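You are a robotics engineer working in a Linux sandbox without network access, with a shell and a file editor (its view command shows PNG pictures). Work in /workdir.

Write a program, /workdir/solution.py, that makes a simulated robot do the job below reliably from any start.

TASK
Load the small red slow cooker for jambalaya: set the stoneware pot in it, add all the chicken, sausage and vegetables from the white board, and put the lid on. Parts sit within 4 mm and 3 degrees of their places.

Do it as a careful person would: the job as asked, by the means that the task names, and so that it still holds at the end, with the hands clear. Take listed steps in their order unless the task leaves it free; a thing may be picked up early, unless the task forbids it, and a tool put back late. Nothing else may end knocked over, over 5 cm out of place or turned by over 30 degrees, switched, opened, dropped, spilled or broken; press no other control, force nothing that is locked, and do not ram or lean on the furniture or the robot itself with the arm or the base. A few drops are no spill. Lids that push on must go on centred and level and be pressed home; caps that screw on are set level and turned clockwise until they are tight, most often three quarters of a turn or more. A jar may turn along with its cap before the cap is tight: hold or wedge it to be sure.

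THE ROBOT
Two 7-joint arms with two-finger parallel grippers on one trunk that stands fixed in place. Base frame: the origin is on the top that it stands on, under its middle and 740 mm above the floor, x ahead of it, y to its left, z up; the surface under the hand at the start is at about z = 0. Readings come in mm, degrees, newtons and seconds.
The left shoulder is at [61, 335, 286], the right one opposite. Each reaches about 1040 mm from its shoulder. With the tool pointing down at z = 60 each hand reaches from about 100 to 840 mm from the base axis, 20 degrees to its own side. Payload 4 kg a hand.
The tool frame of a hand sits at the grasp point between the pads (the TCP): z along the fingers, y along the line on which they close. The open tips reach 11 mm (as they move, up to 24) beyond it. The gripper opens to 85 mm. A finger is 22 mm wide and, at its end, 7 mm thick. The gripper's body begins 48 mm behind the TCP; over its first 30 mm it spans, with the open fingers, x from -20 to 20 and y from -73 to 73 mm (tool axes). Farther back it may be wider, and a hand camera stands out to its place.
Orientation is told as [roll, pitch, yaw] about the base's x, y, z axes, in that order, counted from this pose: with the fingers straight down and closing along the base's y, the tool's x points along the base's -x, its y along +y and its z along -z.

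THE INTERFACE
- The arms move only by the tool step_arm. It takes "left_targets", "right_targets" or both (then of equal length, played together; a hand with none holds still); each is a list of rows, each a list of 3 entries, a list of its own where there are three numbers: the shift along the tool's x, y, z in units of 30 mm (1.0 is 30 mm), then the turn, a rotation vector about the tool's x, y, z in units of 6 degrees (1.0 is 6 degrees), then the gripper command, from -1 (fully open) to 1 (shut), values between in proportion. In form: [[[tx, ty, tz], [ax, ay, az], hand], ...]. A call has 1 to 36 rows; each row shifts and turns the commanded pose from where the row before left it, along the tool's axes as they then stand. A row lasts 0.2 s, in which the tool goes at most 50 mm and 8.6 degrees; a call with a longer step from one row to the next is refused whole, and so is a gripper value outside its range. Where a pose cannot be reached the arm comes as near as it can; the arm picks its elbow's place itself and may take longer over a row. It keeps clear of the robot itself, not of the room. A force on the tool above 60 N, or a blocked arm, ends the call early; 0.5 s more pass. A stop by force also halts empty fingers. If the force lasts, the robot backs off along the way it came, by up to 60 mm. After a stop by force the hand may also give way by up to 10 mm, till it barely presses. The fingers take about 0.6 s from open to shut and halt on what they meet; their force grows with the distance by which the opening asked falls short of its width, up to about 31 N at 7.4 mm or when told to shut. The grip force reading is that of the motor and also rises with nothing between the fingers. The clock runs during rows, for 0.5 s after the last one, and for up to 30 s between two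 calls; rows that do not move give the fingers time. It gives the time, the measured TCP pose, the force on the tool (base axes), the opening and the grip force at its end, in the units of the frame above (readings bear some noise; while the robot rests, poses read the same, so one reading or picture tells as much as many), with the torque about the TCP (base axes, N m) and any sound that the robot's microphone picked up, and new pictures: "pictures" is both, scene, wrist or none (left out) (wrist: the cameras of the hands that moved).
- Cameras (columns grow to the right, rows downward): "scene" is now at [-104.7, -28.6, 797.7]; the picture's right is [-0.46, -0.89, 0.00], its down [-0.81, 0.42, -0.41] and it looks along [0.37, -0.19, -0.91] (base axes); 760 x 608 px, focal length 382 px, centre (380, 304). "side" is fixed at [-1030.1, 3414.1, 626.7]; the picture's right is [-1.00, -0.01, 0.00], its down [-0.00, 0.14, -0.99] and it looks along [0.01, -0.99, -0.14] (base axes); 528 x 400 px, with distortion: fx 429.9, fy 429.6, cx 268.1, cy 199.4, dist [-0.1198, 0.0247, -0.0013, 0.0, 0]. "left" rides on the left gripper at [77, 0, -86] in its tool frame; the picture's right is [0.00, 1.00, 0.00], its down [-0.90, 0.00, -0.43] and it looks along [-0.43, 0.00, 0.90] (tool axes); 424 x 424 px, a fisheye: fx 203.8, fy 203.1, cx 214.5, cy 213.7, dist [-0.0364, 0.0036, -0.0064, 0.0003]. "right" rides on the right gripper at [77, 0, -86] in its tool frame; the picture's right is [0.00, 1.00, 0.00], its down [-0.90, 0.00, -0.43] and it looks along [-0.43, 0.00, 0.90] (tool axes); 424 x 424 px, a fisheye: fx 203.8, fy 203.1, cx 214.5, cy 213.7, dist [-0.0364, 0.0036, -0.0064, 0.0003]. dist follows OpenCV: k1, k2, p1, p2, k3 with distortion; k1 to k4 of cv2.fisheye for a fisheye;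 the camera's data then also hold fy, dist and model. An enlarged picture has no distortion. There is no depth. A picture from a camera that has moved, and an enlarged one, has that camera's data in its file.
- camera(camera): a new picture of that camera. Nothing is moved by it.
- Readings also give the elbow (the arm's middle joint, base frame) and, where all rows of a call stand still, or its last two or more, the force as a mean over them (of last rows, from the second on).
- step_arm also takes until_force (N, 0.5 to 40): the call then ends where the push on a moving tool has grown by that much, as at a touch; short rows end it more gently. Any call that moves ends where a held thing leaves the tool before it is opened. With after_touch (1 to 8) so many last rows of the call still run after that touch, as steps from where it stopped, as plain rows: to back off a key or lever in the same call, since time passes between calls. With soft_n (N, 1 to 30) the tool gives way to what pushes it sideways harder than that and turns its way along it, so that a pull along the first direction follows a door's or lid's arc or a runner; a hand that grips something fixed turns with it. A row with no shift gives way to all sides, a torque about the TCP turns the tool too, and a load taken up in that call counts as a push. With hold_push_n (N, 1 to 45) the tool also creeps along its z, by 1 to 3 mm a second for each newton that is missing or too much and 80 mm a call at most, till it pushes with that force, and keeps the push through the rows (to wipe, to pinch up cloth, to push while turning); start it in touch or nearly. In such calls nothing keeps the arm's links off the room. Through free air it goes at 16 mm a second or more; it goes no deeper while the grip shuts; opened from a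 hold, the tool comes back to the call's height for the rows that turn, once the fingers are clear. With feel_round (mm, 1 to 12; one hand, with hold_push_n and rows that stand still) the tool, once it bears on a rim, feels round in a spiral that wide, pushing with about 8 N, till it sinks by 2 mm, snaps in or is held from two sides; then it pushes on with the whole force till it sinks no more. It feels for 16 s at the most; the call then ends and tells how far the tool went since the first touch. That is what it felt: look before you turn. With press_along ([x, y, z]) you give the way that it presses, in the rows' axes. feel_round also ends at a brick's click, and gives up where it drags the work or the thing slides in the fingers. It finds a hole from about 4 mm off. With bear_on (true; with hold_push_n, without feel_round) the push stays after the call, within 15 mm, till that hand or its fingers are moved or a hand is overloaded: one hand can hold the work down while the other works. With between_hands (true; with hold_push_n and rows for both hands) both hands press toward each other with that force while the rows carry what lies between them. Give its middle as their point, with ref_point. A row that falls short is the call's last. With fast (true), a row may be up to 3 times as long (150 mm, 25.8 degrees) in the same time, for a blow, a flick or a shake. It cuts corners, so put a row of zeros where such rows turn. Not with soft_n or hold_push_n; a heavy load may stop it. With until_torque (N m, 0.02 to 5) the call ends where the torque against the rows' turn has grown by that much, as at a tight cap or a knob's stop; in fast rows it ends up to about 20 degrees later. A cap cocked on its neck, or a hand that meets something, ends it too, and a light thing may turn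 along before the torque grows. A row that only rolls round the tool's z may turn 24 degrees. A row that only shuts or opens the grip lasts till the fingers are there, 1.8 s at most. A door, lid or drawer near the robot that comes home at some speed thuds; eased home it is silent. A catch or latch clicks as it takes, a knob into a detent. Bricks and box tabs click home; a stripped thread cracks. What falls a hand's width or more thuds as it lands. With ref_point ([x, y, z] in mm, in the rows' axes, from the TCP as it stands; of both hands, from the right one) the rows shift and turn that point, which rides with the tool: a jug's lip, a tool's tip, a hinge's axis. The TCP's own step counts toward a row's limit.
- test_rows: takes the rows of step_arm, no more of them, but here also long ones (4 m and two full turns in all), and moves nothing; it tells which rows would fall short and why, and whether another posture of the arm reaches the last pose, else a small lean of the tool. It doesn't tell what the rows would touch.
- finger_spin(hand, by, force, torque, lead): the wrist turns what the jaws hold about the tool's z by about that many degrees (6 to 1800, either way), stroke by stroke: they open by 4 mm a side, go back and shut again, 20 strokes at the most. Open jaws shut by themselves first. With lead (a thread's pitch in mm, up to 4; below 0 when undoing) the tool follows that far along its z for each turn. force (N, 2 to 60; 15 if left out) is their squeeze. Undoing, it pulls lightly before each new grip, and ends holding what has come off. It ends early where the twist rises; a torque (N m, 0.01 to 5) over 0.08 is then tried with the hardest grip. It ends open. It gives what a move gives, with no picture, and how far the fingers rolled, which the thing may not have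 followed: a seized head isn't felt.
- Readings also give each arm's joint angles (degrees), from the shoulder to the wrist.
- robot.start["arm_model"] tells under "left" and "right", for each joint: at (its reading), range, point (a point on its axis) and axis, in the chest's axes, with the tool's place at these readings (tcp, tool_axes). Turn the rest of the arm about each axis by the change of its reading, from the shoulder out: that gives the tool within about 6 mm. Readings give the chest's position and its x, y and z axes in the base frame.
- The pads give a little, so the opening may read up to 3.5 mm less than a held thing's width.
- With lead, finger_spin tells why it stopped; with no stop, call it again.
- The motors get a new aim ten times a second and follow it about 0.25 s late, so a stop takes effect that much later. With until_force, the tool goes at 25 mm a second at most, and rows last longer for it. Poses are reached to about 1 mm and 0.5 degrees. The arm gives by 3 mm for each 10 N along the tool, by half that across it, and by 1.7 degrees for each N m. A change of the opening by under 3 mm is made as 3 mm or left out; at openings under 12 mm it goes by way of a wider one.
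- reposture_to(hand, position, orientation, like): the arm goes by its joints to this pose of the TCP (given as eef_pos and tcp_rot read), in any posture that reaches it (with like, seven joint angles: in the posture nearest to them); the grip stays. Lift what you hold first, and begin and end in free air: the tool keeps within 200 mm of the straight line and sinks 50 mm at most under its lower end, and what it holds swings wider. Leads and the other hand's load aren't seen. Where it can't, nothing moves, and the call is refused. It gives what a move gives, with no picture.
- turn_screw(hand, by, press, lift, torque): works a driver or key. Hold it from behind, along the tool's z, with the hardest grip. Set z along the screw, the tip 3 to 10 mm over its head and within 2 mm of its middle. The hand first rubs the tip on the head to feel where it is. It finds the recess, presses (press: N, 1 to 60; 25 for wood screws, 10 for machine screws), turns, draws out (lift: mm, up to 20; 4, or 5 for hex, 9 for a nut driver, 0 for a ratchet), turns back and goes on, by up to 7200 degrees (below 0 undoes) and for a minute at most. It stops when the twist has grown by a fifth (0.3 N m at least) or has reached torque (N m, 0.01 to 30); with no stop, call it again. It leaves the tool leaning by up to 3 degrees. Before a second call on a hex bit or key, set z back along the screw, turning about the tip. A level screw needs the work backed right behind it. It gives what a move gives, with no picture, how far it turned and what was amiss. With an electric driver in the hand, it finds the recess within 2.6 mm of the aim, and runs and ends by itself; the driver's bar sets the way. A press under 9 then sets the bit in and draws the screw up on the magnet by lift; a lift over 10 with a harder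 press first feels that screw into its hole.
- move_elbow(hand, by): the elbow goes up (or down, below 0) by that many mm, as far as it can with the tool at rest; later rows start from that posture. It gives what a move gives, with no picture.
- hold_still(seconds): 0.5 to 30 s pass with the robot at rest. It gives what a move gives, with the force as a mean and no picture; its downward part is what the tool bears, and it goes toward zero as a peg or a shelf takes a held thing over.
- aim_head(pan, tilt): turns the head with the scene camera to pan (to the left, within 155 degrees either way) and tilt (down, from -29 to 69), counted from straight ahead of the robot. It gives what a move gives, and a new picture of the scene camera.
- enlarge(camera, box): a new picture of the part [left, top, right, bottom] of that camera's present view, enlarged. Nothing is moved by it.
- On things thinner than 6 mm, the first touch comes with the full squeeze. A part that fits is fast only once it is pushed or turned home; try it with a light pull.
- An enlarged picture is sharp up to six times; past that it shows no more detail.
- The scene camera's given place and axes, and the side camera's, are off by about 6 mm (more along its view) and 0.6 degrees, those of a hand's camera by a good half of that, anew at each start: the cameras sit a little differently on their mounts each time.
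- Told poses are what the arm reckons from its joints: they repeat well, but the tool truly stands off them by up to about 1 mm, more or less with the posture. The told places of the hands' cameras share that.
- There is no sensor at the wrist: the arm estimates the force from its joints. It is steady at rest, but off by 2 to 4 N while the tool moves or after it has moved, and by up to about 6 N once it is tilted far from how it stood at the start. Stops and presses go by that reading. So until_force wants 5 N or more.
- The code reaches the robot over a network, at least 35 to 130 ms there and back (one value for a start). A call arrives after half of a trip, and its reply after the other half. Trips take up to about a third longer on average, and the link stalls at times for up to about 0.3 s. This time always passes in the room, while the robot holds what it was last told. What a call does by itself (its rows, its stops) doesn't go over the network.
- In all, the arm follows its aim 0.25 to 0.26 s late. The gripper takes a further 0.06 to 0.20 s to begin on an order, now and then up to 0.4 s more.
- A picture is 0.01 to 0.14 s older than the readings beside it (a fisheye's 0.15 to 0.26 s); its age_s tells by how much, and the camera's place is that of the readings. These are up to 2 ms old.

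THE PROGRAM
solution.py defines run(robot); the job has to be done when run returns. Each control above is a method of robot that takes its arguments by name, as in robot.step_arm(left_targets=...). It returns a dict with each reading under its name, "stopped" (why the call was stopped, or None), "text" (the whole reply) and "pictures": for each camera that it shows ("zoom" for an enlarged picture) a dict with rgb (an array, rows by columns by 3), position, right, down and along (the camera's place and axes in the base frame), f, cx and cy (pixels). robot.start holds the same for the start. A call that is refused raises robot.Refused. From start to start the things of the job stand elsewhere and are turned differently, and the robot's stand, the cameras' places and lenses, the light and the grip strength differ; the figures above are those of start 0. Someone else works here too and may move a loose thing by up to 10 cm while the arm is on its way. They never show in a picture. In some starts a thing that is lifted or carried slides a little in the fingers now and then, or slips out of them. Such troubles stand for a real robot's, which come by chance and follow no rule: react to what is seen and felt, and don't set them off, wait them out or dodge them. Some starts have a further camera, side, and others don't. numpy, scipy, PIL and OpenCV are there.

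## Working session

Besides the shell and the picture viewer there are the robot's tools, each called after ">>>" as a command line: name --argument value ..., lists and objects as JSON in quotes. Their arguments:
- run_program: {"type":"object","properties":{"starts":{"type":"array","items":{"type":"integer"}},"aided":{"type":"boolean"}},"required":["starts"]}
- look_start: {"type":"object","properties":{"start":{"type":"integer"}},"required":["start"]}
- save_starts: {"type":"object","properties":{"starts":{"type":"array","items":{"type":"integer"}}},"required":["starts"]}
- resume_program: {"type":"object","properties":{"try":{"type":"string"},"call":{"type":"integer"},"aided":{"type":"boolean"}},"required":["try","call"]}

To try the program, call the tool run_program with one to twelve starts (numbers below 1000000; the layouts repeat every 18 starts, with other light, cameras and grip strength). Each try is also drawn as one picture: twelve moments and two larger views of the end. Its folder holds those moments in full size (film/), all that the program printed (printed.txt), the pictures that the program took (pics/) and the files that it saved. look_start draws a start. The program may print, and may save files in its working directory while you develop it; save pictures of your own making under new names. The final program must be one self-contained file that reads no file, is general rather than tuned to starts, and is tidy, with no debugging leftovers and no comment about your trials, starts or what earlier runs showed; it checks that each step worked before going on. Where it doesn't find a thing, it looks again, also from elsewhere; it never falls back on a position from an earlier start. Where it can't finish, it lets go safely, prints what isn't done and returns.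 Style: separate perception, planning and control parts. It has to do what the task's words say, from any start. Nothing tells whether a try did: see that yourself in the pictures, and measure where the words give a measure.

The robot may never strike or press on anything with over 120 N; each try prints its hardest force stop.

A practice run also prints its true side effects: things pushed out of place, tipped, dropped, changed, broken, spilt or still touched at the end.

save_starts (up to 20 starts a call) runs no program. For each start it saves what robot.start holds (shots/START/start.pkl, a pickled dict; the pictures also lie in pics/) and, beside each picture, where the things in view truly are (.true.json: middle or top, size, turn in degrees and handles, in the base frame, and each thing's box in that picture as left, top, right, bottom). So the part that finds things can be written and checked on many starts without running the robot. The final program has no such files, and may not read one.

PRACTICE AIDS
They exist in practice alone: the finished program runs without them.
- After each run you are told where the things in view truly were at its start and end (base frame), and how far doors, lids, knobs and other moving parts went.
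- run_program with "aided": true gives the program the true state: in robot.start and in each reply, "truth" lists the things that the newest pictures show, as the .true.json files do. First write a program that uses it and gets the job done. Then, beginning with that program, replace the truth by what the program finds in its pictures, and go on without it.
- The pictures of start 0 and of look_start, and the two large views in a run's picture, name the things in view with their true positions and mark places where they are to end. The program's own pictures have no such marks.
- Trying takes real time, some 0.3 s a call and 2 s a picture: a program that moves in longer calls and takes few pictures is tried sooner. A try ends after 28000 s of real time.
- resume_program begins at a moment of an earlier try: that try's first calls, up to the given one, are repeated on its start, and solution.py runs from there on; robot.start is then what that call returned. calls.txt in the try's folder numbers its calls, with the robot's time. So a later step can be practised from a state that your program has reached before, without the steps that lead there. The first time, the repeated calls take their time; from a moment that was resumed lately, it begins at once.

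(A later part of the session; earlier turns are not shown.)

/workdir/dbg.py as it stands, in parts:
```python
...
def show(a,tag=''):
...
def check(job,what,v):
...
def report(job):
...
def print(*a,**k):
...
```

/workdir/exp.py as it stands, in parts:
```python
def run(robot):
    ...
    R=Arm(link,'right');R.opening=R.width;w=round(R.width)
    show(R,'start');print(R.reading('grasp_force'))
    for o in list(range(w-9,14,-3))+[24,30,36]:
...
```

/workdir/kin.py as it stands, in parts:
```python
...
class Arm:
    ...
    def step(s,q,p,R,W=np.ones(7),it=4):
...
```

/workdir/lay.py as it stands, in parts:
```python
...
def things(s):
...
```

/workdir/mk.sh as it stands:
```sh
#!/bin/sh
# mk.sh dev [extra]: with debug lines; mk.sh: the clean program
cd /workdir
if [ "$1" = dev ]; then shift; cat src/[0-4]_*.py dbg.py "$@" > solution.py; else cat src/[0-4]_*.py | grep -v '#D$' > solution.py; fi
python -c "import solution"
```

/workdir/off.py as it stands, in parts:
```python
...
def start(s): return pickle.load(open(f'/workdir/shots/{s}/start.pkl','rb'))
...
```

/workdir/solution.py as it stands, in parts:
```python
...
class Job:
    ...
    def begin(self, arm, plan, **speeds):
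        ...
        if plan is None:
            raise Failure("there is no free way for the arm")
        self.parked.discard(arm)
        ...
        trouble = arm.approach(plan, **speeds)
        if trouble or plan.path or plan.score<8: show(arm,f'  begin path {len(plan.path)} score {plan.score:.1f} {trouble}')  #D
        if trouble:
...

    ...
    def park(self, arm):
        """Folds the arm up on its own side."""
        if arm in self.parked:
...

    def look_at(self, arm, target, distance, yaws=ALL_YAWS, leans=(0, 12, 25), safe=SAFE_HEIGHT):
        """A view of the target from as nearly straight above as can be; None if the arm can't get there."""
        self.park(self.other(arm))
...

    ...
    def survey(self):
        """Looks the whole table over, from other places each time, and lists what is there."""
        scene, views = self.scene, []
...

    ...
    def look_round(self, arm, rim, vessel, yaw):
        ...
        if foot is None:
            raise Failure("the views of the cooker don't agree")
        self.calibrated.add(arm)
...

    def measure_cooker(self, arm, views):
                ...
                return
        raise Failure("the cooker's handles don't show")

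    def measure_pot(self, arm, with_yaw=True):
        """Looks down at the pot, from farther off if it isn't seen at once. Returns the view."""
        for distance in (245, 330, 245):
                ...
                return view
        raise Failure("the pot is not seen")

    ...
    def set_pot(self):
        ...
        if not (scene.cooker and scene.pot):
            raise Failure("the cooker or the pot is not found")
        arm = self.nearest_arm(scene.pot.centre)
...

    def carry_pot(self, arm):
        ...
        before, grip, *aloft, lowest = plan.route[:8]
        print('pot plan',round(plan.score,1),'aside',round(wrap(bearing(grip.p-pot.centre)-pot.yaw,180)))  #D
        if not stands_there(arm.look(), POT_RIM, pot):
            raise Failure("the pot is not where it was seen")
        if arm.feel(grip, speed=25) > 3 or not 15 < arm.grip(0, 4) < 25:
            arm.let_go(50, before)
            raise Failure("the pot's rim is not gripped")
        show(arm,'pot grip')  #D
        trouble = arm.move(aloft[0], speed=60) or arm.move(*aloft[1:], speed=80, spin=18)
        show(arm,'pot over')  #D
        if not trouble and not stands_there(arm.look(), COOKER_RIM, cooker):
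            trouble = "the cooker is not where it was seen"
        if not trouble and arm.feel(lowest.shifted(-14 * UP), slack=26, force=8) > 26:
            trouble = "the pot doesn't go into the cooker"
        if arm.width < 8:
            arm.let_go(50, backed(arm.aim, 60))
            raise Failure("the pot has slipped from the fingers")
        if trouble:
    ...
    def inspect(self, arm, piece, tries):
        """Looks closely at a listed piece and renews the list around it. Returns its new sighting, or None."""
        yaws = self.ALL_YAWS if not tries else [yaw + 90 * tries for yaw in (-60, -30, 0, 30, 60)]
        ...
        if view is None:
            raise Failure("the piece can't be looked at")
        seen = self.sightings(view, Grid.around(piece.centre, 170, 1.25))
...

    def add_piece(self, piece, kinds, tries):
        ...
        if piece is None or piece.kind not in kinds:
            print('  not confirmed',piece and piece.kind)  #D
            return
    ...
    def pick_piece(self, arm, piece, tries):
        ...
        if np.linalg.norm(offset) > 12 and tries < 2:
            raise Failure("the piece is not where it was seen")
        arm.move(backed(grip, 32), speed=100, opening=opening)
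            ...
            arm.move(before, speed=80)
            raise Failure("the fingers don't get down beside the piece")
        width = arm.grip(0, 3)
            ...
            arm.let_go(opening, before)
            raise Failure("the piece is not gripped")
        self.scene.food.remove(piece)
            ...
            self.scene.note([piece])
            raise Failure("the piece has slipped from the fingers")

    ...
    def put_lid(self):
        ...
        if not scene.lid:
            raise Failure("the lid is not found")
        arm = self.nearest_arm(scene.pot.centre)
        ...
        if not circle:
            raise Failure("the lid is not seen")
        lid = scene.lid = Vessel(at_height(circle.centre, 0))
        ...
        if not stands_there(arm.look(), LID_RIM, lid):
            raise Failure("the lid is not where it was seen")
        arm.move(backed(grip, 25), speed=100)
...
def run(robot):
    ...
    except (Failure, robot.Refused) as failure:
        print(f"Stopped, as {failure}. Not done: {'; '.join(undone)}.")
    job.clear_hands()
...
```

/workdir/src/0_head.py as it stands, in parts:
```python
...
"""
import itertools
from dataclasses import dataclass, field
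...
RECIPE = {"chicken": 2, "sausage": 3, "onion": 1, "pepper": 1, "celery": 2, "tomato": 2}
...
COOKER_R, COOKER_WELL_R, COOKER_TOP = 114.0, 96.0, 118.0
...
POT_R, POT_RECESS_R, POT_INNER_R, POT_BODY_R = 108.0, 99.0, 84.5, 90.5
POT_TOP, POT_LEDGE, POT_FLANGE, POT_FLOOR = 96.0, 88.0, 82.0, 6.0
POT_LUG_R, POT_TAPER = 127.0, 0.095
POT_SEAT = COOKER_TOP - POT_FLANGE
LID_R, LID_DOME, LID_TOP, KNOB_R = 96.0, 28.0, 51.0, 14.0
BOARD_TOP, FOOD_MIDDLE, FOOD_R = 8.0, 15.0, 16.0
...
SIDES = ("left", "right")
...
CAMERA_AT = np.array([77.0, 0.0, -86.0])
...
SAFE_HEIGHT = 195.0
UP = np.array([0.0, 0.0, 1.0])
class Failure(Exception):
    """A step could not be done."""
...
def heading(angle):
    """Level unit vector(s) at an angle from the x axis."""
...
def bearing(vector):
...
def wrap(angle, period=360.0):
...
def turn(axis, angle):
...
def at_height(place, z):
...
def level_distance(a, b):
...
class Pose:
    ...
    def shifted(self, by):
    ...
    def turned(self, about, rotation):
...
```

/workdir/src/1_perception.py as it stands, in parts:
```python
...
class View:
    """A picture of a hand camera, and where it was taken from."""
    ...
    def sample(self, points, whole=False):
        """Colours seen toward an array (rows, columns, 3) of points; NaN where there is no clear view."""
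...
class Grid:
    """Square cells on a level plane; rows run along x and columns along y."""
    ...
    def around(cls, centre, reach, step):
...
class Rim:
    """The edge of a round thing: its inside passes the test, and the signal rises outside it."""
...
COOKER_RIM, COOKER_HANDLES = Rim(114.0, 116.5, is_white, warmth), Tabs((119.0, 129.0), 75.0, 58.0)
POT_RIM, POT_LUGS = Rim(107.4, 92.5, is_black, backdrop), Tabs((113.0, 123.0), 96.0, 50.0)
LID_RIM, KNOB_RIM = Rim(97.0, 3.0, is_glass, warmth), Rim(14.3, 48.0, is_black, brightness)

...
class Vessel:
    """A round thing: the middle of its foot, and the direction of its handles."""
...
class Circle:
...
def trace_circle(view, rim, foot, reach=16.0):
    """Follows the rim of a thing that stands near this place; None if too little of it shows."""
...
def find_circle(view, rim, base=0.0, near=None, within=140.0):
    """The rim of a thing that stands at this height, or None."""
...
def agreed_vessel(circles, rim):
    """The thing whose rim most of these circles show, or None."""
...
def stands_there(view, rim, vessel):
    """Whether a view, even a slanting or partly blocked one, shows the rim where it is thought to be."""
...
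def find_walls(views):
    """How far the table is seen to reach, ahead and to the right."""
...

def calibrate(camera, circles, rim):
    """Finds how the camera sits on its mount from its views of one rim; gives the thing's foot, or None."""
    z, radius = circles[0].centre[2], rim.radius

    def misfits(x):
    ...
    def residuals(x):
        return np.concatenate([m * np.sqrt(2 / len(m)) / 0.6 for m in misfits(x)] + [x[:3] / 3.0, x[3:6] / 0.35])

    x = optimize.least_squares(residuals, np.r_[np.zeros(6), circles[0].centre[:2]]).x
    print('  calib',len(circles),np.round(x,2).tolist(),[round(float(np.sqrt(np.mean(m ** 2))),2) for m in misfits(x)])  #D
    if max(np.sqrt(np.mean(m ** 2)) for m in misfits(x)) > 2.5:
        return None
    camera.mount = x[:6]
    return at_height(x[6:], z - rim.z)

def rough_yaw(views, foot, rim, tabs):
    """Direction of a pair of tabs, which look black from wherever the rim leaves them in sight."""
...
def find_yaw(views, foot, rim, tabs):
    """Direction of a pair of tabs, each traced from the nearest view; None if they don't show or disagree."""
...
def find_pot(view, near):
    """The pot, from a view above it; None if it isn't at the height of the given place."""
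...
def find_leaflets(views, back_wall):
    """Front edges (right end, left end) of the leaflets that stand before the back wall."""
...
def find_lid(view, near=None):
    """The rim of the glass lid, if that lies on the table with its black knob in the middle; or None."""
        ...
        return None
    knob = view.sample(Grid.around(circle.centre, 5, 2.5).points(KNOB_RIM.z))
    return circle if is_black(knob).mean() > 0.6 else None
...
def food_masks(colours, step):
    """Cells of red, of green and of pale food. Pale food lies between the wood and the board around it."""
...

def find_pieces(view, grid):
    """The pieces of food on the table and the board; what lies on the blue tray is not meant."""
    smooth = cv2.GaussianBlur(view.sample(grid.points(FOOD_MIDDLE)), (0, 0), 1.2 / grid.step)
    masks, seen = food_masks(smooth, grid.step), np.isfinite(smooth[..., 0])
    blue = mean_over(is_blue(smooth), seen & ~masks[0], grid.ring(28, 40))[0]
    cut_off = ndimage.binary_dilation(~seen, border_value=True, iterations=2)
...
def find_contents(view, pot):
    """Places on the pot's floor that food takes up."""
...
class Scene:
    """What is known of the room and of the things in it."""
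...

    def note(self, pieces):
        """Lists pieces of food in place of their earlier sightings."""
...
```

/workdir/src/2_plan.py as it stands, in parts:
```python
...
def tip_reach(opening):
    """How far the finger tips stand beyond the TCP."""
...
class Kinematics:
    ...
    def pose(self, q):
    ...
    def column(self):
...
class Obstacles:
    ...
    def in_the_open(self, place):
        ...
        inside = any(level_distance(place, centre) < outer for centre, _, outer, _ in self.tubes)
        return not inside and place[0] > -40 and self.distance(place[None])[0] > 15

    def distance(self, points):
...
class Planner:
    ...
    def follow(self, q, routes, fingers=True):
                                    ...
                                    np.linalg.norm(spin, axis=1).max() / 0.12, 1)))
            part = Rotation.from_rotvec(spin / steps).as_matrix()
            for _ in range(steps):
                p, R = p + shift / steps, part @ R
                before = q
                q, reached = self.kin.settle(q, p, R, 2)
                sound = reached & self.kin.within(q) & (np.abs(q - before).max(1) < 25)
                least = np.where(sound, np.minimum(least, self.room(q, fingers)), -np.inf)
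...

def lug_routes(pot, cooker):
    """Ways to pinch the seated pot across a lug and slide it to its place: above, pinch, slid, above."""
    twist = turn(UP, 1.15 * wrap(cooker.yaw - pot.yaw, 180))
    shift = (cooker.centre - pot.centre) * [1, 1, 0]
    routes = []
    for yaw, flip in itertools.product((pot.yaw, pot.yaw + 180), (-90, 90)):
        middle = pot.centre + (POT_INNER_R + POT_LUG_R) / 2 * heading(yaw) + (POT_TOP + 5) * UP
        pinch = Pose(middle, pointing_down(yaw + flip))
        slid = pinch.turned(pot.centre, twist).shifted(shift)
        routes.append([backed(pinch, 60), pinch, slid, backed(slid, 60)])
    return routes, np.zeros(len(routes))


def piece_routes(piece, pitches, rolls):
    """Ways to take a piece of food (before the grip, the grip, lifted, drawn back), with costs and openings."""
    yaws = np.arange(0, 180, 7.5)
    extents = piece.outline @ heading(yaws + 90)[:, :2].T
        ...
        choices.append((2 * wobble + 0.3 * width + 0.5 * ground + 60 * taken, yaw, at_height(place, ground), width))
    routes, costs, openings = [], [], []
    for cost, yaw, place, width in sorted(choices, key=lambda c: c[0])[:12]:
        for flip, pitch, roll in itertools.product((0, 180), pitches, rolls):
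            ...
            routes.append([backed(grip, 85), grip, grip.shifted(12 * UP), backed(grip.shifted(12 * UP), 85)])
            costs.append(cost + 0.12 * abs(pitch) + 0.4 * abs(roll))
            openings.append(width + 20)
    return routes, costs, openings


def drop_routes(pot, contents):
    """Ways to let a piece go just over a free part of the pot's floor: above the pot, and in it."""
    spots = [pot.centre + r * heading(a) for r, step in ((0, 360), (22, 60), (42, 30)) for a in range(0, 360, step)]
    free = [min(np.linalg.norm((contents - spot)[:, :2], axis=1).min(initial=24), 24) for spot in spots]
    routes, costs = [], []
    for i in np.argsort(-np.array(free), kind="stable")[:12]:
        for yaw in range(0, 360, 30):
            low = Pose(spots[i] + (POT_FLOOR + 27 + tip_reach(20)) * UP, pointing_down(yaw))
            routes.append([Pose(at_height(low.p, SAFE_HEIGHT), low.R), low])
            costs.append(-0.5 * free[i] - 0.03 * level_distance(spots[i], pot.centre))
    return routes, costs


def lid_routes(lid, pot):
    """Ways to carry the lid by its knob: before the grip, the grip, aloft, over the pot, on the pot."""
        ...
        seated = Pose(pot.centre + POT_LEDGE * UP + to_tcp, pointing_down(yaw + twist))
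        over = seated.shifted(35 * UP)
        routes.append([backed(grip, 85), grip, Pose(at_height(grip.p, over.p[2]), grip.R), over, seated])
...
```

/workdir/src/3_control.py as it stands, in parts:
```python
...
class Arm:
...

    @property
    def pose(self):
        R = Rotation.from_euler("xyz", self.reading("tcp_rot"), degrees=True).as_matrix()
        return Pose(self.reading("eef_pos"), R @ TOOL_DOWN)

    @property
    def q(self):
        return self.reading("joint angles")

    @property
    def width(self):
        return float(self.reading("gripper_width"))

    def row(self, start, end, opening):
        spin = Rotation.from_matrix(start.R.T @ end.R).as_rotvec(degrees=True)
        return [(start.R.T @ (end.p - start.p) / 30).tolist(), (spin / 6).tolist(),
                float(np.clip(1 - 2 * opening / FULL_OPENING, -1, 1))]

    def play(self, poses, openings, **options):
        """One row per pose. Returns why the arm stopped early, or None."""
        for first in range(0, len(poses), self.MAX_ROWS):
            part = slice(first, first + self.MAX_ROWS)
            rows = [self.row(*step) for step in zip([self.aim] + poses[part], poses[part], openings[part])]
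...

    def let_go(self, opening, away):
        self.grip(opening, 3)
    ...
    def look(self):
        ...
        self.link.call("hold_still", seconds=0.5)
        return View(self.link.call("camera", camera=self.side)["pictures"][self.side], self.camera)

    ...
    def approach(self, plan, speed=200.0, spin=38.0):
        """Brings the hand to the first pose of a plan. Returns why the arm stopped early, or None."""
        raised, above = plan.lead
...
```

```bash
cd /workdir && python - <<'E'
p='src/1_perception.py';s=open(p).read()
s=s.replace("LID_RIM, KNOB_RIM = Rim(97.0, 3.0, is_glass, warmth), Rim(14.3, 48.0, is_black, brightness)",
"LID_RIM, LID_BAND = Rim(97.0, 3.0, is_glass, warmth), Rim(91.2, 5.0, is_black, brightness)")
s=s.replace(".points(KNOB_RIM.z))",".points(LID_TOP - 3))")
s=s.replace('''def calibrate(camera, circles, rim):
    """Finds how the camera sits on its mount from its views of one rim; gives the thing's foot, or None."""
    z, radius = circles[0].centre[2], rim.radius
''','''def calibrate(camera, circles, rim, foot, doubt):
    """Finds how the camera sits on its mount from its views of one rim, whose foot is known to within doubt.

    Gives the foot as it then comes out, or None if the views don't agree.
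    """
    z, radius = foot[2] + rim.z, rim.radius
''')
s=s.replace('''        return np.concatenate([m * np.sqrt(2 / len(m)) / 0.6 for m in misfits(x)] + [x[:3] / 3.0, x[3:6] / 0.35])''',
'''        return np.concatenate([m * np.sqrt(2 / len(m)) / 0.6 for m in misfits(x)]
                              + [x[:3] / [2.5, 2.5, 5.0], x[3:6] / 0.35, (x[6:] - foot[:2]) / doubt])''')
s=s.replace("np.r_[np.zeros(6), circles[0].centre[:2]]","np.r_[np.zeros(6), foot[:2]]")
s=s.replace('''    if max(np.sqrt(np.mean(m ** 2)) for m in misfits(x)) > 2.5:''','''    if max(np.sqrt(np.mean(m ** 2)) for m in misfits(x)) > 1.5:''').replace("return at_height(x[6:], z - rim.z)","return at_height(x[6:], foot[2])")
s=s.replace('''def find_pieces(view, grid):
    """The pieces of food on the table and the board; what lies on the blue tray is not meant."""
    smooth = cv2.GaussianBlur(view.sample(grid.points(FOOD_MIDDLE)), (0, 0), 1.2 / grid.step)
    masks, seen = food_masks(smooth, grid.step), np.isfinite(smooth[..., 0])
''','''def find_pieces(view, grid, cooker):
    """The pieces of food on the table and the board; what lies on the blue tray is not meant."""
    points = grid.points(FOOD_MIDDLE)
    smooth = cv2.GaussianBlur(view.sample(points), (0, 0), 1.2 / grid.step)
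    outside = np.linalg.norm((points - cooker.centre)[..., :2], axis=2) > COOKER_R + 1
    masks, seen = [mask & outside for mask in food_masks(smooth, grid.step)], np.isfinite(smooth[..., 0])
''')
open(p,'w').write(s)

p='src/2_plan.py';s=open(p).read()
s=s.replace('''        return not inside and place[0] > -40 and self.distance(place[None])[0] > 15
''','''        return not inside and place[0] > -40 and self.distance(place + [[0, 0, 0], [12, 0, 0]]).min() > 4
''')
s=s.replace('''            part = Rotation.from_rotvec(spin / steps).as_matrix()
''','''            part = Rotation.from_rotvec(spin / steps).as_matrix()
            least[np.linalg.norm(spin, axis=1) > np.radians(170)] = -np.inf  # half a turn may go either way
''').replace("(np.abs(q - before).max(1) < 25)","(np.abs(q - before).max(1) < 18)")
a=s.index('def lug_routes(');b=s.index('def piece_routes(')
s=s[:a]+'''def lug_routes(pot, cooker):
    """Ways to pinch the seated pot across a lug and slide it toward its place: above, pinch, the slide, above."""
    twist = wrap(cooker.yaw - pot.yaw, 180)
    twist = np.clip(twist + np.clip(0.15 * twist, -0.6, 0.6), -40, 40)  # the fingers give a little
    shift = (cooker.centre - pot.centre) * [1, 1, 0]
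    shares = np.linspace(0, 1, int(abs(twist) / 8) + 2)[1:]
    routes = []
    for yaw, flip in itertools.product((pot.yaw, pot.yaw + 180), (-90, 90)):
        middle = pot.centre + (POT_INNER_R + POT_LUG_R) / 2 * heading(yaw) + (POT_TOP + 5) * UP
        pinch = Pose(middle, pointing_down(yaw + flip))
        slide = [pinch.turned(pot.centre, turn(UP, share * twist)).shifted(share * shift) for share in shares]
        routes.append([backed(pinch, 60), pinch, *slide, backed(slide[-1], 60)])
    return routes, np.zeros(len(routes))


'''+s[b:]
s=s.replace('''with costs and openings."""''','''with costs and widths."""''').replace("routes, costs, openings = [], [], []\n    for cost","routes, costs, across = [], [], []\n    for cost")
s=s.replace('''            costs.append(cost + 0.12 * abs(pitch) + 0.4 * abs(roll))
            openings.append(width + 20)
    return routes, costs, openings''','''            costs.append(cost - choices[0][0] + 0.12 * abs(pitch) + 0.4 * abs(roll))
            across.append(width)
    return routes, np.array(costs), across''').replace('''    routes, costs, across = [], [], []
    for cost, yaw, place, width in sorted(choices, key=lambda c: c[0])[:12]:''','''    choices.sort(key=lambda choice: choice[0])
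    routes, costs, across = [], [], []
    for cost, yaw, place, width in choices[:12]:''')
a=s.index('def drop_routes(');b=s.index('def lid_routes(')
s=s[:a]+'''def drop_routes(pot, contents):
    """Ways to let a piece go just over the pot's floor, or over the food where that is full: above, and in it."""
    spots = [pot.centre + r * heading(a) for r, step in ((50, 20), (25, 60), (0, 360)) for a in range(0, 360, step)]
    free = np.array([np.linalg.norm((contents - spot)[:, :2], axis=1).min(initial=26) for spot in spots])
    routes, costs = [], []
    for i, yaw in itertools.product(np.argsort(-free, kind="stable")[:12], range(0, 360, 30)):
        low = Pose(spots[i] + (POT_FLOOR + 53 - free[i] + tip_reach(20)) * UP, pointing_down(yaw))
        routes.append([Pose(at_height(low.p, SAFE_HEIGHT), low.R), low])
        costs.append(-0.5 * free[i] - 0.08 * level_distance(spots[i], pot.centre))
    return routes, costs


'''+s[b:]
s=s.replace("over = seated.shifted(35 * UP)","over = seated.shifted(26 * UP)")
open(p,'w').write(s)

p='src/3_control.py';s=open(p).read()
s=s.replace('''    def row(self, start''','''    @property
    def holds(self):
        """Whether the fingers bear on something."""
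        return self.width > 8 and self.reading("grasp_force") > 0.7

    def row(self, start''')
s=s.replace('''    def let_go(self''','''    def pinch(self, width):
        """Closes on a soft thing in small steps, till it is just held.

        The gripper makes no moves under 3 mm, so each step opens a little first.
        """
        for opening in np.arange(width + 5, 13, -1.5):
            self.play([self.aim] * 3, [opening + 4.7, opening, opening])
            if self.reading("grasp_force") > 0.4: print('   pinch',round(opening,1),self.width,self.reading("grasp_force"))  #D
            if self.reading("grasp_force") > 2.5:
                return True
        return False

    def let_go(self''')
open(p,'w').write(s)
E
cat > src/4_task.py <<'E'
# ---------------------------------------------------------------------------
# The job
# ---------------------------------------------------------------------------

ALL_YAWS = range(0, 360, 30)


class Worker:
    """Both arms and what is known of the scene: gets the hands about, and finds and measures things."""

    def __init__(self, robot):
        self.link = Link(robot)
        self.arms = [Arm(self.link, side) for side in SIDES]
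        self.overviews = [View(robot.start["pictures"][arm.side], arm.camera) for arm in self.arms]
        self.scene = Scene(find_walls(self.overviews))
        self.parked, self.calibrated = set(), set()
        self.surveys = []

    def other(self, arm):
        return self.arms[1 - self.arms.index(arm)]

    def nearest_arm(self, vessel):
        return min(self.arms, key=lambda arm: level_distance(arm.kin.shoulder, vessel.centre))

    def fixtures(self):
        return Obstacles(self.scene, [arm.kin.column() for arm in self.arms])

    def planner(self, arm, without=None, balls=(), opening=None):
        other = self.other(arm)
        body = [other.kin.column()] + [part[0] for part in other.kin.balls(other.q[None], other.opening)]
        return Planner(arm.kin, Obstacles(self.scene, body + list(balls), without), opening or arm.opening)

    def plan_to(self, arm, poses, costs=0.0, safe=SAFE_HEIGHT):
        routes = [[pose] for pose in poses]
        return self.planner(arm).choose(arm.q, routes, costs + np.zeros(len(poses)), wanted=30.0, safe=safe)

    def begin(self, arm, plan):
        """Brings the hand to the first pose of a plan."""
        if plan is None:
            raise Failure("there is no free way for the arm")
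        self.parked.discard(arm)
        arm.sync()
        trouble = arm.approach(plan)
        if trouble or plan.score<3: show(arm,f'  begin path {len(plan.path)} score {plan.score:.1f} {trouble}')  #D
        if trouble:
            raise Failure(f"the {arm.side} arm was stopped ({trouble})")

    def park(self, arm):
        """Folds the arm up on its own side."""
        if arm not in self.parked:
            azimuths = np.sign(arm.kin.shoulder[1]) * np.arange(0, 91, 10.0)
            poses = [Pose(at_height(arm.kin.shoulder + 290 * heading(a), 330), pointing_down(a + 180))
                     for a in azimuths]
            with contextlib.suppress(Failure):
                self.begin(arm, self.plan_to(arm, poses, -0.2 * np.abs(azimuths), safe=330))
                self.parked.add(arm)

    def look_at(self, arm, target, distance, yaws=ALL_YAWS, leans=(0, 12, 25), safe=SAFE_HEIGHT):
        """A view of the target from as nearly straight above as can be; None if the arm can't get there."""
        self.park(self.other(arm))
        fixtures, plans = self.fixtures(), []
        for lean in leans:
            poses = [pose for pose in look_poses(target, distance, lean, yaws)
                     if not lean or fixtures.in_sight(pose.p + pose.R @ CAMERA_AT, target + 10 * UP)]
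            plan = poses and self.plan_to(arm, poses, 0.4 * lean, safe)
            plans += [plan] if plan else []
            if plan and plan.score > 8 - 0.4 * lean:
                break
        try:
            self.begin(arm, max(plans, key=lambda plan: plan.score, default=None))
        except Failure:
            return None
        return arm.look()

    def survey(self):
        """Looks the whole table over, from other places each time, and lists what is there."""
        scene, views = self.scene, []
        shift = (0, -110, 60, -50)[len(self.surveys) % 4]
        xs, y = [170 + 0.4 * shift, 420 + 0.4 * shift], 330.0 + shift
        while True:
            for x in xs:
                view = self.look_at(self.arms[int(y < -60)], np.array([x, y, 0]), 470, leans=(0,), safe=330)
                views += [view] if view else []
            scene.walls = find_walls(self.overviews + views)
            last = scene.walls[1] + 180
            if y < last + 60:
                break
            xs, y = xs[::-1], max(y - 230, last)
        self.surveys.append(views)
        self.overviews += views
        scene.leaflets = find_leaflets(self.overviews, scene.walls[0])
        scene.find_vessels(views)
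        if scene.cooker:
            pieces = [piece for view in views for piece in self.sightings(view, Grid.around(view.eye, 360, 2.0))]
            scene.food = []
            scene.note(sorted((p for p in pieces if p.slant < 36), key=lambda p: -p.slant))
        report(self)  #D

    def sightings(self, view, grid):
        fixtures = self.fixtures()
        return [piece for piece in find_pieces(view, grid, self.scene.cooker)
                if fixtures.in_the_open(piece.centre) and fixtures.in_sight(view.eye, piece.centre)]

    def look_round(self, arm, rim, vessel, doubt, sides=()):
        """Looks at a rim from above its middle and its sides, which places it and calibrates the camera."""
        top, circles = vessel.centre + rim.z * UP, []
        stations = [(0, 225, range(15, 166, 15)), *[(110 * heading(yaw), 285, ALL_YAWS) for yaw in sides],
                    (0, 225, range(195, 346, 15))]
        for aside, distance, yaws in stations:
            if circles and not np.any(aside):
                first = bearing(-circles[0].view.told.R[:, 1] * [1, 1, 0])
                yaws = sorted(yaws, key=lambda yaw: abs(wrap(yaw - first)))[:7]
            view = self.look_at(arm, top + aside, distance, yaws, leans=(0,))
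            circle = view and find_circle(view, rim, vessel.centre[2], top)
            if circle:
                top = circle.centre
                circles.append(circle)
        foot = calibrate(arm.camera, circles, rim, vessel.centre, doubt) if len(circles) > len(sides) / 2 else None
        if foot is None:
            raise Failure("the views of the cooker don't agree")
        self.calibrated.add(arm)
        return foot, [circle.view for circle in circles]

    def measure_cooker(self, arm):
        cooker = self.scene.cooker
        guess = rough_yaw(self.surveys[-1], cooker.centre, COOKER_RIM, COOKER_HANDLES)
        for yaw in (guess, guess + 90):
            cooker.centre, views = self.look_round(arm, COOKER_RIM, cooker, 100.0, (yaw, yaw + 180))
            cooker.yaw = find_yaw(views, cooker.centre, COOKER_RIM, COOKER_HANDLES)
            check(self,'cooker',cooker)  #D
            if cooker.yaw is not None:
                return
        raise Failure("the cooker's handles don't show")

    def measure_pot(self, arm):
        """Looks down at the pot, from farther off if it isn't seen at once."""
        for distance in (245, 330, 245):
            known = self.scene.pot
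            view = self.look_at(arm, known.centre + POT_TOP * UP, distance)
            pot = view and find_pot(view, known.centre)
            if pot:
                self.scene.place_pot(pot)
                check(self,'pot',pot)  #D
                if level_distance(pot.centre, known.centre) < 25 and pot.yaw is not None:
                    return
        raise Failure("the pot is not seen")

    def persist(self, step, tries):
        """Runs step(number of the try); after a failure it looks the table over and starts anew."""
        for number in range(tries - 1):
            try:
                return step(number)
            except Failure:
                print('FAILED',step.__name__,sys.exc_info()[1])  #D
                self.survey()
        return step(tries - 1)


class PotSetting:
    """Sets the pot into the cooker, centred and with its lugs over the cooker's handles."""

    def __init__(self, worker):
        self.worker, self.scene = worker, worker.scene

    def put_in(self, tries):
        if not (self.scene.cooker and self.scene.pot):
            raise Failure("the cooker or the pot is not found")
        arm = self.worker.nearest_arm(self.scene.pot)
        if not self.scene.pot_is_in:
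            self.worker.measure_cooker(arm)
            self.worker.measure_pot(arm)
            self.carry(arm, recheck=tries < 3)
        self.worker.measure_pot(arm)

    def carry(self, arm, recheck):
        pot, cooker = self.scene.pot, self.scene.cooker
        arm.grip(50)
        plan = self.worker.planner(arm, without=pot).choose(arm.q, *pot_routes(pot, cooker), fingers=False)
        self.worker.begin(arm, plan)
        before, grip, *aloft, lowest = plan.route[:8]
        print('pot plan',round(plan.score,1),'aside',round(wrap(bearing(grip.p-pot.centre)-pot.yaw,180)))  #D
        if recheck and not stands_there(arm.look(), POT_RIM, pot):
            raise Failure("the pot is not where it was seen")
        if arm.feel(grip, speed=25) > 3 or not 15 < arm.grip(0, 4) < 25:
            arm.let_go(50, before)
            raise Failure("the pot's rim is not gripped")
        show(arm,'pot grip')  #D
        trouble = arm.move(aloft[0], speed=60) or arm.move(*aloft[1:], speed=80, spin=18)
        show(arm,'pot over')  #D
        if not trouble and recheck and not stands_there(arm.look(), COOKER_RIM, cooker):
            trouble = "the cooker is not where it was seen"
        if not trouble and arm.feel(lowest.shifted(-14 * UP), slack=26, force=8) > 26:
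            trouble = "the pot doesn't go into the cooker"
        if not arm.holds:
            arm.let_go(50, backed(arm.aim, 60))
            raise Failure("the pot has slipped from the fingers")
        if trouble:
            passed = np.argmin([level_distance(pose.p, arm.aim.p) for pose in aloft])
            arm.move(*aloft[passed::-1], speed=60, spin=18)
            arm.feel(grip.shifted(-3 * UP), slack=12)
            arm.let_go(50, backed(arm.aim, 70))
            raise Failure(trouble)
        tilted, opened, clear, away = pot_release(Pose(arm.aim.p, lowest.R))
        arm.move(tilted, speed=10, spin=4, rest=2)
        arm.move(opened, speed=10, opening=33, rest=2)
        arm.move(clear, speed=8)
        arm.move(away, speed=60)
        self.scene.pot = Vessel(cooker.centre + POT_SEAT * UP, cooker.yaw)

    def is_true(self, tolerance):
        pot, cooker = self.scene.pot, self.scene.cooker
        print('align',round(level_distance(pot.centre, cooker.centre),1),round(wrap(pot.yaw - cooker.yaw, 180),1))  #D
        return (level_distance(pot.centre, cooker.centre) < 2.0 * tolerance
                and abs(wrap(pot.yaw - cooker.yaw, 180)) < 1.3 * tolerance)

    def align(self):
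        """Slides the seated pot by a lug till it sits true."""
        if self.scene.cooker.yaw is None:
            raise Failure("the cooker's handles are hidden under the pot")
        arm = self.worker.nearest_arm(self.scene.pot)
        for tolerance in (1.0, 1.0, 1.0, 1.3, 1.3):
            if self.is_true(tolerance):
                return
            arm.grip(66)
            routes = lug_routes(self.scene.pot, self.scene.cooker)
            plan = self.worker.planner(arm, without=self.scene.pot).choose(arm.q, *routes, fingers=False)
            self.worker.begin(arm, plan)
            _, pinch, *slide, _ = plan.route
            if arm.feel(pinch) < 3 and 36 < arm.grip(0, 3) < 50:
                arm.move(*slide, speed=12, spin=6, rest=2)
            arm.let_go(66, backed(arm.aim, 60))
            self.worker.measure_pot(arm)
        if not self.is_true(1.8):
            raise Failure("the pot doesn't stay true in the cooker")


class FoodAdding:
    """Brings the food into the pot, piece by piece in the recipe's order."""

    TRIES = 6

    def __init__(self, worker):
        self.worker, self.scene = worker, worker.scene
        self.added, self.tried = [], []

    def add_all(self):
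        for kind, count in RECIPE.items():
            self.add_listed([kind])
            for _ in range(2):
                if self.added.count(kind) < count:
                    self.worker.survey()
                    self.add_listed([kind])
        for _ in range(3):
            count = len(self.added)
            self.worker.survey()
            self.add_listed(list(RECIPE))
            if len(self.added) == count:
                break
        if len(self.added) < sum(RECIPE.values()) and self.scene.food:
            raise Failure("a piece of food can't be picked up")

    def tries_at(self, piece):
        return sum(level_distance(piece.centre, place) < 25 for place in self.tried)

    def add_listed(self, kinds):
        while len(self.tried) < 10 * self.TRIES:
            pieces = [p for p in self.scene.food if p.kind in kinds and self.tries_at(p) < self.TRIES]
            if not pieces:
                return
            piece = min(pieces, key=lambda p: (kinds.index(p.kind), p.centre[1]))
            tries = self.tries_at(piece)
            self.tried.append(piece.centre)
            with contextlib.suppress(Failure):
              with logged():  #D
                self.add(piece, kinds, tries)

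    def add(self, piece, kinds, tries):
        arm = self.arm_for(piece)
        if tries >= 4:
            arm = self.worker.other(arm)
        if arm not in self.worker.calibrated:
            self.worker.look_round(arm, POT_RIM, self.scene.pot, 0.7)
        print('piece',piece.kind,piece.centre,arm.side,'tries',tries,'t',arm.link.latest['time_s'])  #D
        piece = self.inspect(arm, piece, tries)
        if piece is None or piece.kind not in kinds:
            print('  not confirmed',piece and piece.kind)  #D
            return
        route = self.pick(arm, piece, tries)
        try:
            self.drop(arm)
            self.added.append(piece.kind)
        finally:
            if arm.holds:
                self.put_back(arm, piece, route)

    def arm_for(self, piece):
        """The arm that set the pot, unless the other one has clearly more room at the piece."""
        usual = self.worker.nearest_arm(self.scene.pot)
        grips = [route[1] for route in piece_routes(piece, (0, -25, 25), (0,))[0]]
        drops = [Pose(self.scene.pot.centre + 90 * UP, pointing_down(yaw)) for yaw in ALL_YAWS]

        def room(arm):
            postures = arm.kin.postures(grips, rolls=(-30, 0, 30))[0]
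            if not len(postures) or not len(arm.kin.postures(drops)[0]):
                return -np.inf
            obstacles = Obstacles(self.scene, [self.worker.other(arm).kin.column()])
            return Planner(arm.kin, obstacles, 50).room(postures).max()

        return max(self.worker.arms, key=lambda arm: min(room(arm), 20) + 6 * (arm is usual))

    def inspect(self, arm, piece, tries):
        """Looks closely at a listed piece and renews the list around it. Returns its new sighting, or None."""
        yaws = [yaw + 135 * tries for yaw in range(-90, 91, 30)] if tries else ALL_YAWS
        view = self.worker.look_at(arm, piece.centre, 220, yaws)
        if view is None:
            raise Failure("the piece can't be looked at")
        seen = self.worker.sightings(view, Grid.around(piece.centre, 170, 1.25))
        seen.sort(key=lambda p: -level_distance(p.centre, piece.centre))
        self.scene.food.remove(piece)
        self.scene.note([p for p in seen if level_distance(p.centre, piece.centre) < 135])
        return seen[-1] if seen and level_distance(seen[-1].centre, piece.centre) < 20 else None

    def plan_pick(self, arm, piece, tries):
        """The best way to take the piece, upright if there is room, and its width there. Later tries vary it."""
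        neighbours = [np.array([(*p.centre, FOOD_R)]) for p in self.scene.food if p is not piece]
        planner, choices = self.worker.planner(arm, balls=neighbours), []
        for pitches, rolls in (((0,), (0,)), ((-24, -12, 12, 24), (0,)), ((-42, -30, 0, 30, 42), (-10, 0, 10))):
            routes, costs, widths = piece_routes(piece, pitches, rolls)
            costs += np.random.default_rng(tries).uniform(-tries, tries, len(costs))
            plan = planner.choose(arm.q, routes, costs, wanted=12.0)
            choices += [(plan, widths[plan.index])] if plan else []
            if plan and plan.score > 4:
                break
        return max(choices, key=lambda choice: choice[0].score, default=(None, None))

    def pick(self, arm, piece, tries):
        arm.grip(50)
        plan, width = self.plan_pick(arm, piece, tries)
        self.worker.begin(arm, plan)
        before, grip, lifted, away = plan.route
        print('  grasp',piece.centre,'slant',round(piece.slant),'score',round(plan.score,1),'width',round(width),'tcp',grip.p,'lean',round(np.degrees(np.arccos(-grip.R[2,2]))));check(self.worker,'piece',piece)  #D
        if tries < 2:
            seen = find_pieces(arm.look(), Grid.around(piece.centre, 70, 1.25), self.scene.cooker)
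            if not any(level_distance(p.centre, piece.centre) < 14 for p in seen):
                raise Failure("the piece is not where it was seen")
        opening = max(width + 18, arm.opening)
        arm.move(backed(grip, 36), speed=100, opening=opening)
        if arm.feel(grip, speed=25, force=6) > 4:
            arm.move(before, speed=80)
            raise Failure("the fingers don't get down beside the piece")
        if not arm.pinch(width):
            arm.let_go(opening, before)
            raise Failure("the piece is not gripped")
        arm.move(lifted, away, speed=80)
        if not arm.holds:
            raise Failure("the piece has slipped from the fingers")
        self.scene.food.remove(piece)
        return plan.route

    def hover(self, arm):
        """Carries the piece over the middle of the pot. Returns the view from there."""
        for recheck in (True, False):
            pot = self.scene.pot
            poses = [Pose(at_height(pot.centre, SAFE_HEIGHT + 30), pointing_down(yaw)) for yaw in ALL_YAWS]
            self.worker.begin(arm, self.worker.plan_to(arm, poses))
            view = arm.look()
            if not recheck or stands_there(view, POT_RIM, pot):
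                return view
            self.worker.measure_pot(arm)

    def drop(self, arm):
        contents = find_contents(self.hover(arm), self.scene.pot)
        opening = arm.width + 12
        routes = drop_routes(self.scene.pot, contents)
        plan = self.worker.planner(arm, opening=opening).choose(arm.q, *routes, wanted=10.0)
        self.worker.begin(arm, plan)
        above, low = plan.route
        arm.move(backed(low, 25), speed=120)
        arm.feel(low, slack=25, speed=25, force=5)
        print('  drop',low.p-self.scene.pot.centre,'score',round(plan.score,1),'contents',len(contents),'w',arm.width,arm.reading('grasp_force'))  #D
        held = arm.holds
        arm.let_go(opening, above)
        if not held:
            raise Failure("the piece has slipped from the fingers")

    def put_back(self, arm, piece, route):
        before, grip, lifted, away = route
        self.worker.begin(arm, self.worker.planner(arm).choose(arm.q, [[away, lifted]], [0.0]))
        arm.move(lifted, grip.shifted(2 * UP), speed=60)
        arm.let_go(arm.width + 12, before)
        self.scene.note([piece])


class LidClosing:
    """Lays the lid into the pot's recess."""

    def __init__(self, worker):
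        self.worker, self.scene = worker, worker.scene

    def put_on(self, tries):
        if not self.scene.lid:
            raise Failure("the lid is not found")
        arm = self.worker.nearest_arm(self.scene.pot)
        self.worker.measure_pot(arm)
        self.measure(arm)
        self.carry(arm, recheck=tries < 3)
        view = self.measure(arm)
        pot = trace_circle(view, POT_RIM, self.scene.pot.centre)
        print('lid on',pot and self.scene.lid.centre-pot.centre)  #D
        if not pot or level_distance(pot.centre, self.scene.lid.centre) > 3.8:
            raise Failure("the lid is not in the middle of the pot")

    def measure(self, arm):
        """Looks down at the lid, on the table or on the pot. Returns the view."""
        known = self.scene.lid.centre
        view = self.worker.look_at(arm, known, 240)
        circle = view and (trace_circle(view, LID_BAND, known) if known[2] > POT_SEAT else find_lid(view, known))
        if not circle or circle.share < 0.3:
            raise Failure("the lid is not seen")
        self.scene.lid = Vessel(at_height(circle.centre, known[2]))
        check(self.worker,'lid',self.scene.lid)  #D
        return view

    def carry(self, arm, recheck):
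        lid, pot = self.scene.lid, self.scene.pot
        arm.grip(55)
        plan = self.worker.planner(arm, without=lid).choose(arm.q, *lid_routes(lid, pot))
        self.worker.begin(arm, plan)
        before, grip, aloft, over, seated = plan.route
        if recheck and not stands_there(arm.look(), LID_BAND if lid.centre[2] > POT_SEAT else LID_RIM, lid):
            raise Failure("the lid is not where it was seen")
        arm.move(backed(grip, 25), speed=100)
        if arm.feel(grip) > 4 or not 24 < arm.grip(0, 3) < 33:
            arm.let_go(55, before)
            raise Failure("the lid's knob is not gripped")
        trouble = arm.move(aloft, over, speed=90, spin=20)
        place = pot.centre + POT_LEDGE * UP
        if not trouble:
            band = trace_circle(arm.look(), LID_BAND, place + over.p - seated.p, reach=10)
            print('  in hand',band and (band.centre-place,band.share,band.radius))  #D
            if band and band.share > 0.3 and level_distance(band.centre, place) < 10:
                seated = seated.shifted((place - band.centre) * [1, 1, 0])
            arm.move(Pose(at_height(seated.p, over.p[2]), seated.R), speed=20)
            if arm.feel(seated.shifted(-5 * UP), slack=9, speed=12, force=6) > 9.5:
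                trouble = "the lid doesn't sink into the pot"
        if not arm.holds:
            arm.let_go(55, backed(arm.aim, 40))
            raise Failure("the lid has slipped from the fingers")
        if trouble:
            arm.move(Pose(at_height(arm.aim.p, aloft.p[2]), arm.aim.R), aloft, speed=90, spin=20)
            arm.feel(grip.shifted(-3 * UP), slack=12, speed=25)
            arm.let_go(55, before)
            raise Failure(trouble)
        arm.let_go(55, backed(seated, 60))
        self.scene.lid = Vessel(place)


def run(robot):
    worker = Worker(robot)
    pot, food, lid = PotSetting(worker), FoodAdding(worker), LidClosing(worker)
    undone = ["setting the pot in", "adding the food", "putting the lid on"]
    try:
        worker.survey()
        worker.persist(pot.put_in, 5)
        try:
            pot.align()
            undone.remove("setting the pot in")
        except Failure as failure:
            print(f"The pot may not sit true, as {failure}.")
        food.add_all()
        undone.remove("adding the food")
        missing = sum(RECIPE.values()) - len(food.added)
        if missing > 0:
            print(f"{missing} piece(s) of the recipe were not seen going in, and none is left on the table.")
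        worker.persist(lid.put_on, 5)
        undone.remove("putting the lid on")
    except (Failure, robot.Refused) as failure:
        print(f"Stopped, as {failure}.")
    for arm in worker.arms:
        worker.park(arm)
    print(f"Not done: {', '.join(undone)}." if undone else "The cooker is loaded.")
    print('end',worker.link.latest['time_s'],food.added)  #D
E
python - <<'E'
p='/workdir/src/1_perception.py';s=open(p).read()
s=s.replace('''    def note(self, pieces):''','''    @property
    def pot_is_in(self):
        return bool(self.pot) and self.pot.centre[2] > POT_SEAT / 2

    def place_pot(self, pot):
        """Lists the pot. If it is in the cooker and far from where that was, they have moved together."""
        self.pot = pot
        if self.pot_is_in and not (self.cooker and level_distance(pot.centre, self.cooker.centre) < 12):
            self.cooker = Vessel(at_height(pot.centre, 0))

    def find_vessels(self, views):
        """Lists the cooker, the pot and the lid from overviews; of what hasn't moved, the closer measure is kept."""
        def newer(known, found):
            return known if not found or known and np.linalg.norm(known.centre - found.centre) < 12 else found

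        pots = [find_circle(view, POT_RIM, z) for view in views for z in (0, POT_SEAT)]
        self.place_pot(newer(self.pot, agreed_vessel(pots, POT_RIM)))
        if not self.pot_is_in:
            self.cooker = newer(self.cooker, agreed_vessel([find_circle(v, COOKER_RIM) for v in views], COOKER_RIM))
        self.lid = newer(self.lid, agreed_vessel([find_lid(view) for view in views], LID_RIM))

    def note(self, pieces):''')
open(p,'w').write(s)
p='/workdir/src/0_head.py';s=open(p).read()
s=s.replace("import itertools","import contextlib\nimport itertools")
open(p,'w').write(s)
p='/workdir/src/4_task.py';s=open(p).read()
s=s.replace('''        stations = [(0, 225, range(15, 166, 15)), *[(110 * heading(yaw), 285, ALL_YAWS) for yaw in sides],
                    (0, 225, range(195, 346, 15))]
        for aside, distance, yaws in stations:
            if circles and not np.any(aside):
                first = bearing(-circles[0].view.told.R[:, 1] * [1, 1, 0])
                yaws = sorted(yaws, key=lambda yaw: abs(wrap(yaw - first)))[:7]
''','''        across = bearing(vessel.centre - arm.kin.shoulder) + np.arange(60, 121, 15)
        stations = [(0, 225, across), *[(110 * heading(yaw), 285, ALL_YAWS) for yaw in sides], (0, 225, across + 180)]
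        for aside, distance, yaws in stations:
''')
s=s.replace('''            with contextlib.suppress(Failure):
              with logged():  #D
                self.add''','''            with contextlib.suppress(Failure):
                self.add''')
open(p,'w').write(s)
E
cat >> dbg.py <<'E'
import sys
_add=FoodAdding.add
def _logged(self,*a):
    try: _add(self,*a)
    except Failure as f: print('FAILED piece',f);raise
FoodAdding.add=_logged
E
cat > lg.sh <<'E'
#!/bin/sh
# lg.sh run-prefix: the notable lines of each log
for d in /workdir/runs/$1_*; do echo "== $(basename $d)"; grep -h "${2:-FAILED\|  !\|not confirmed\|Stopped\|Not done\|may not\|not seen going\|^end\|begin path}" $d/log.txt | cut -c1-${W:-170}; done
E
chmod +x lg.sh; ./mk.sh dev
```

```text
(no output)
```

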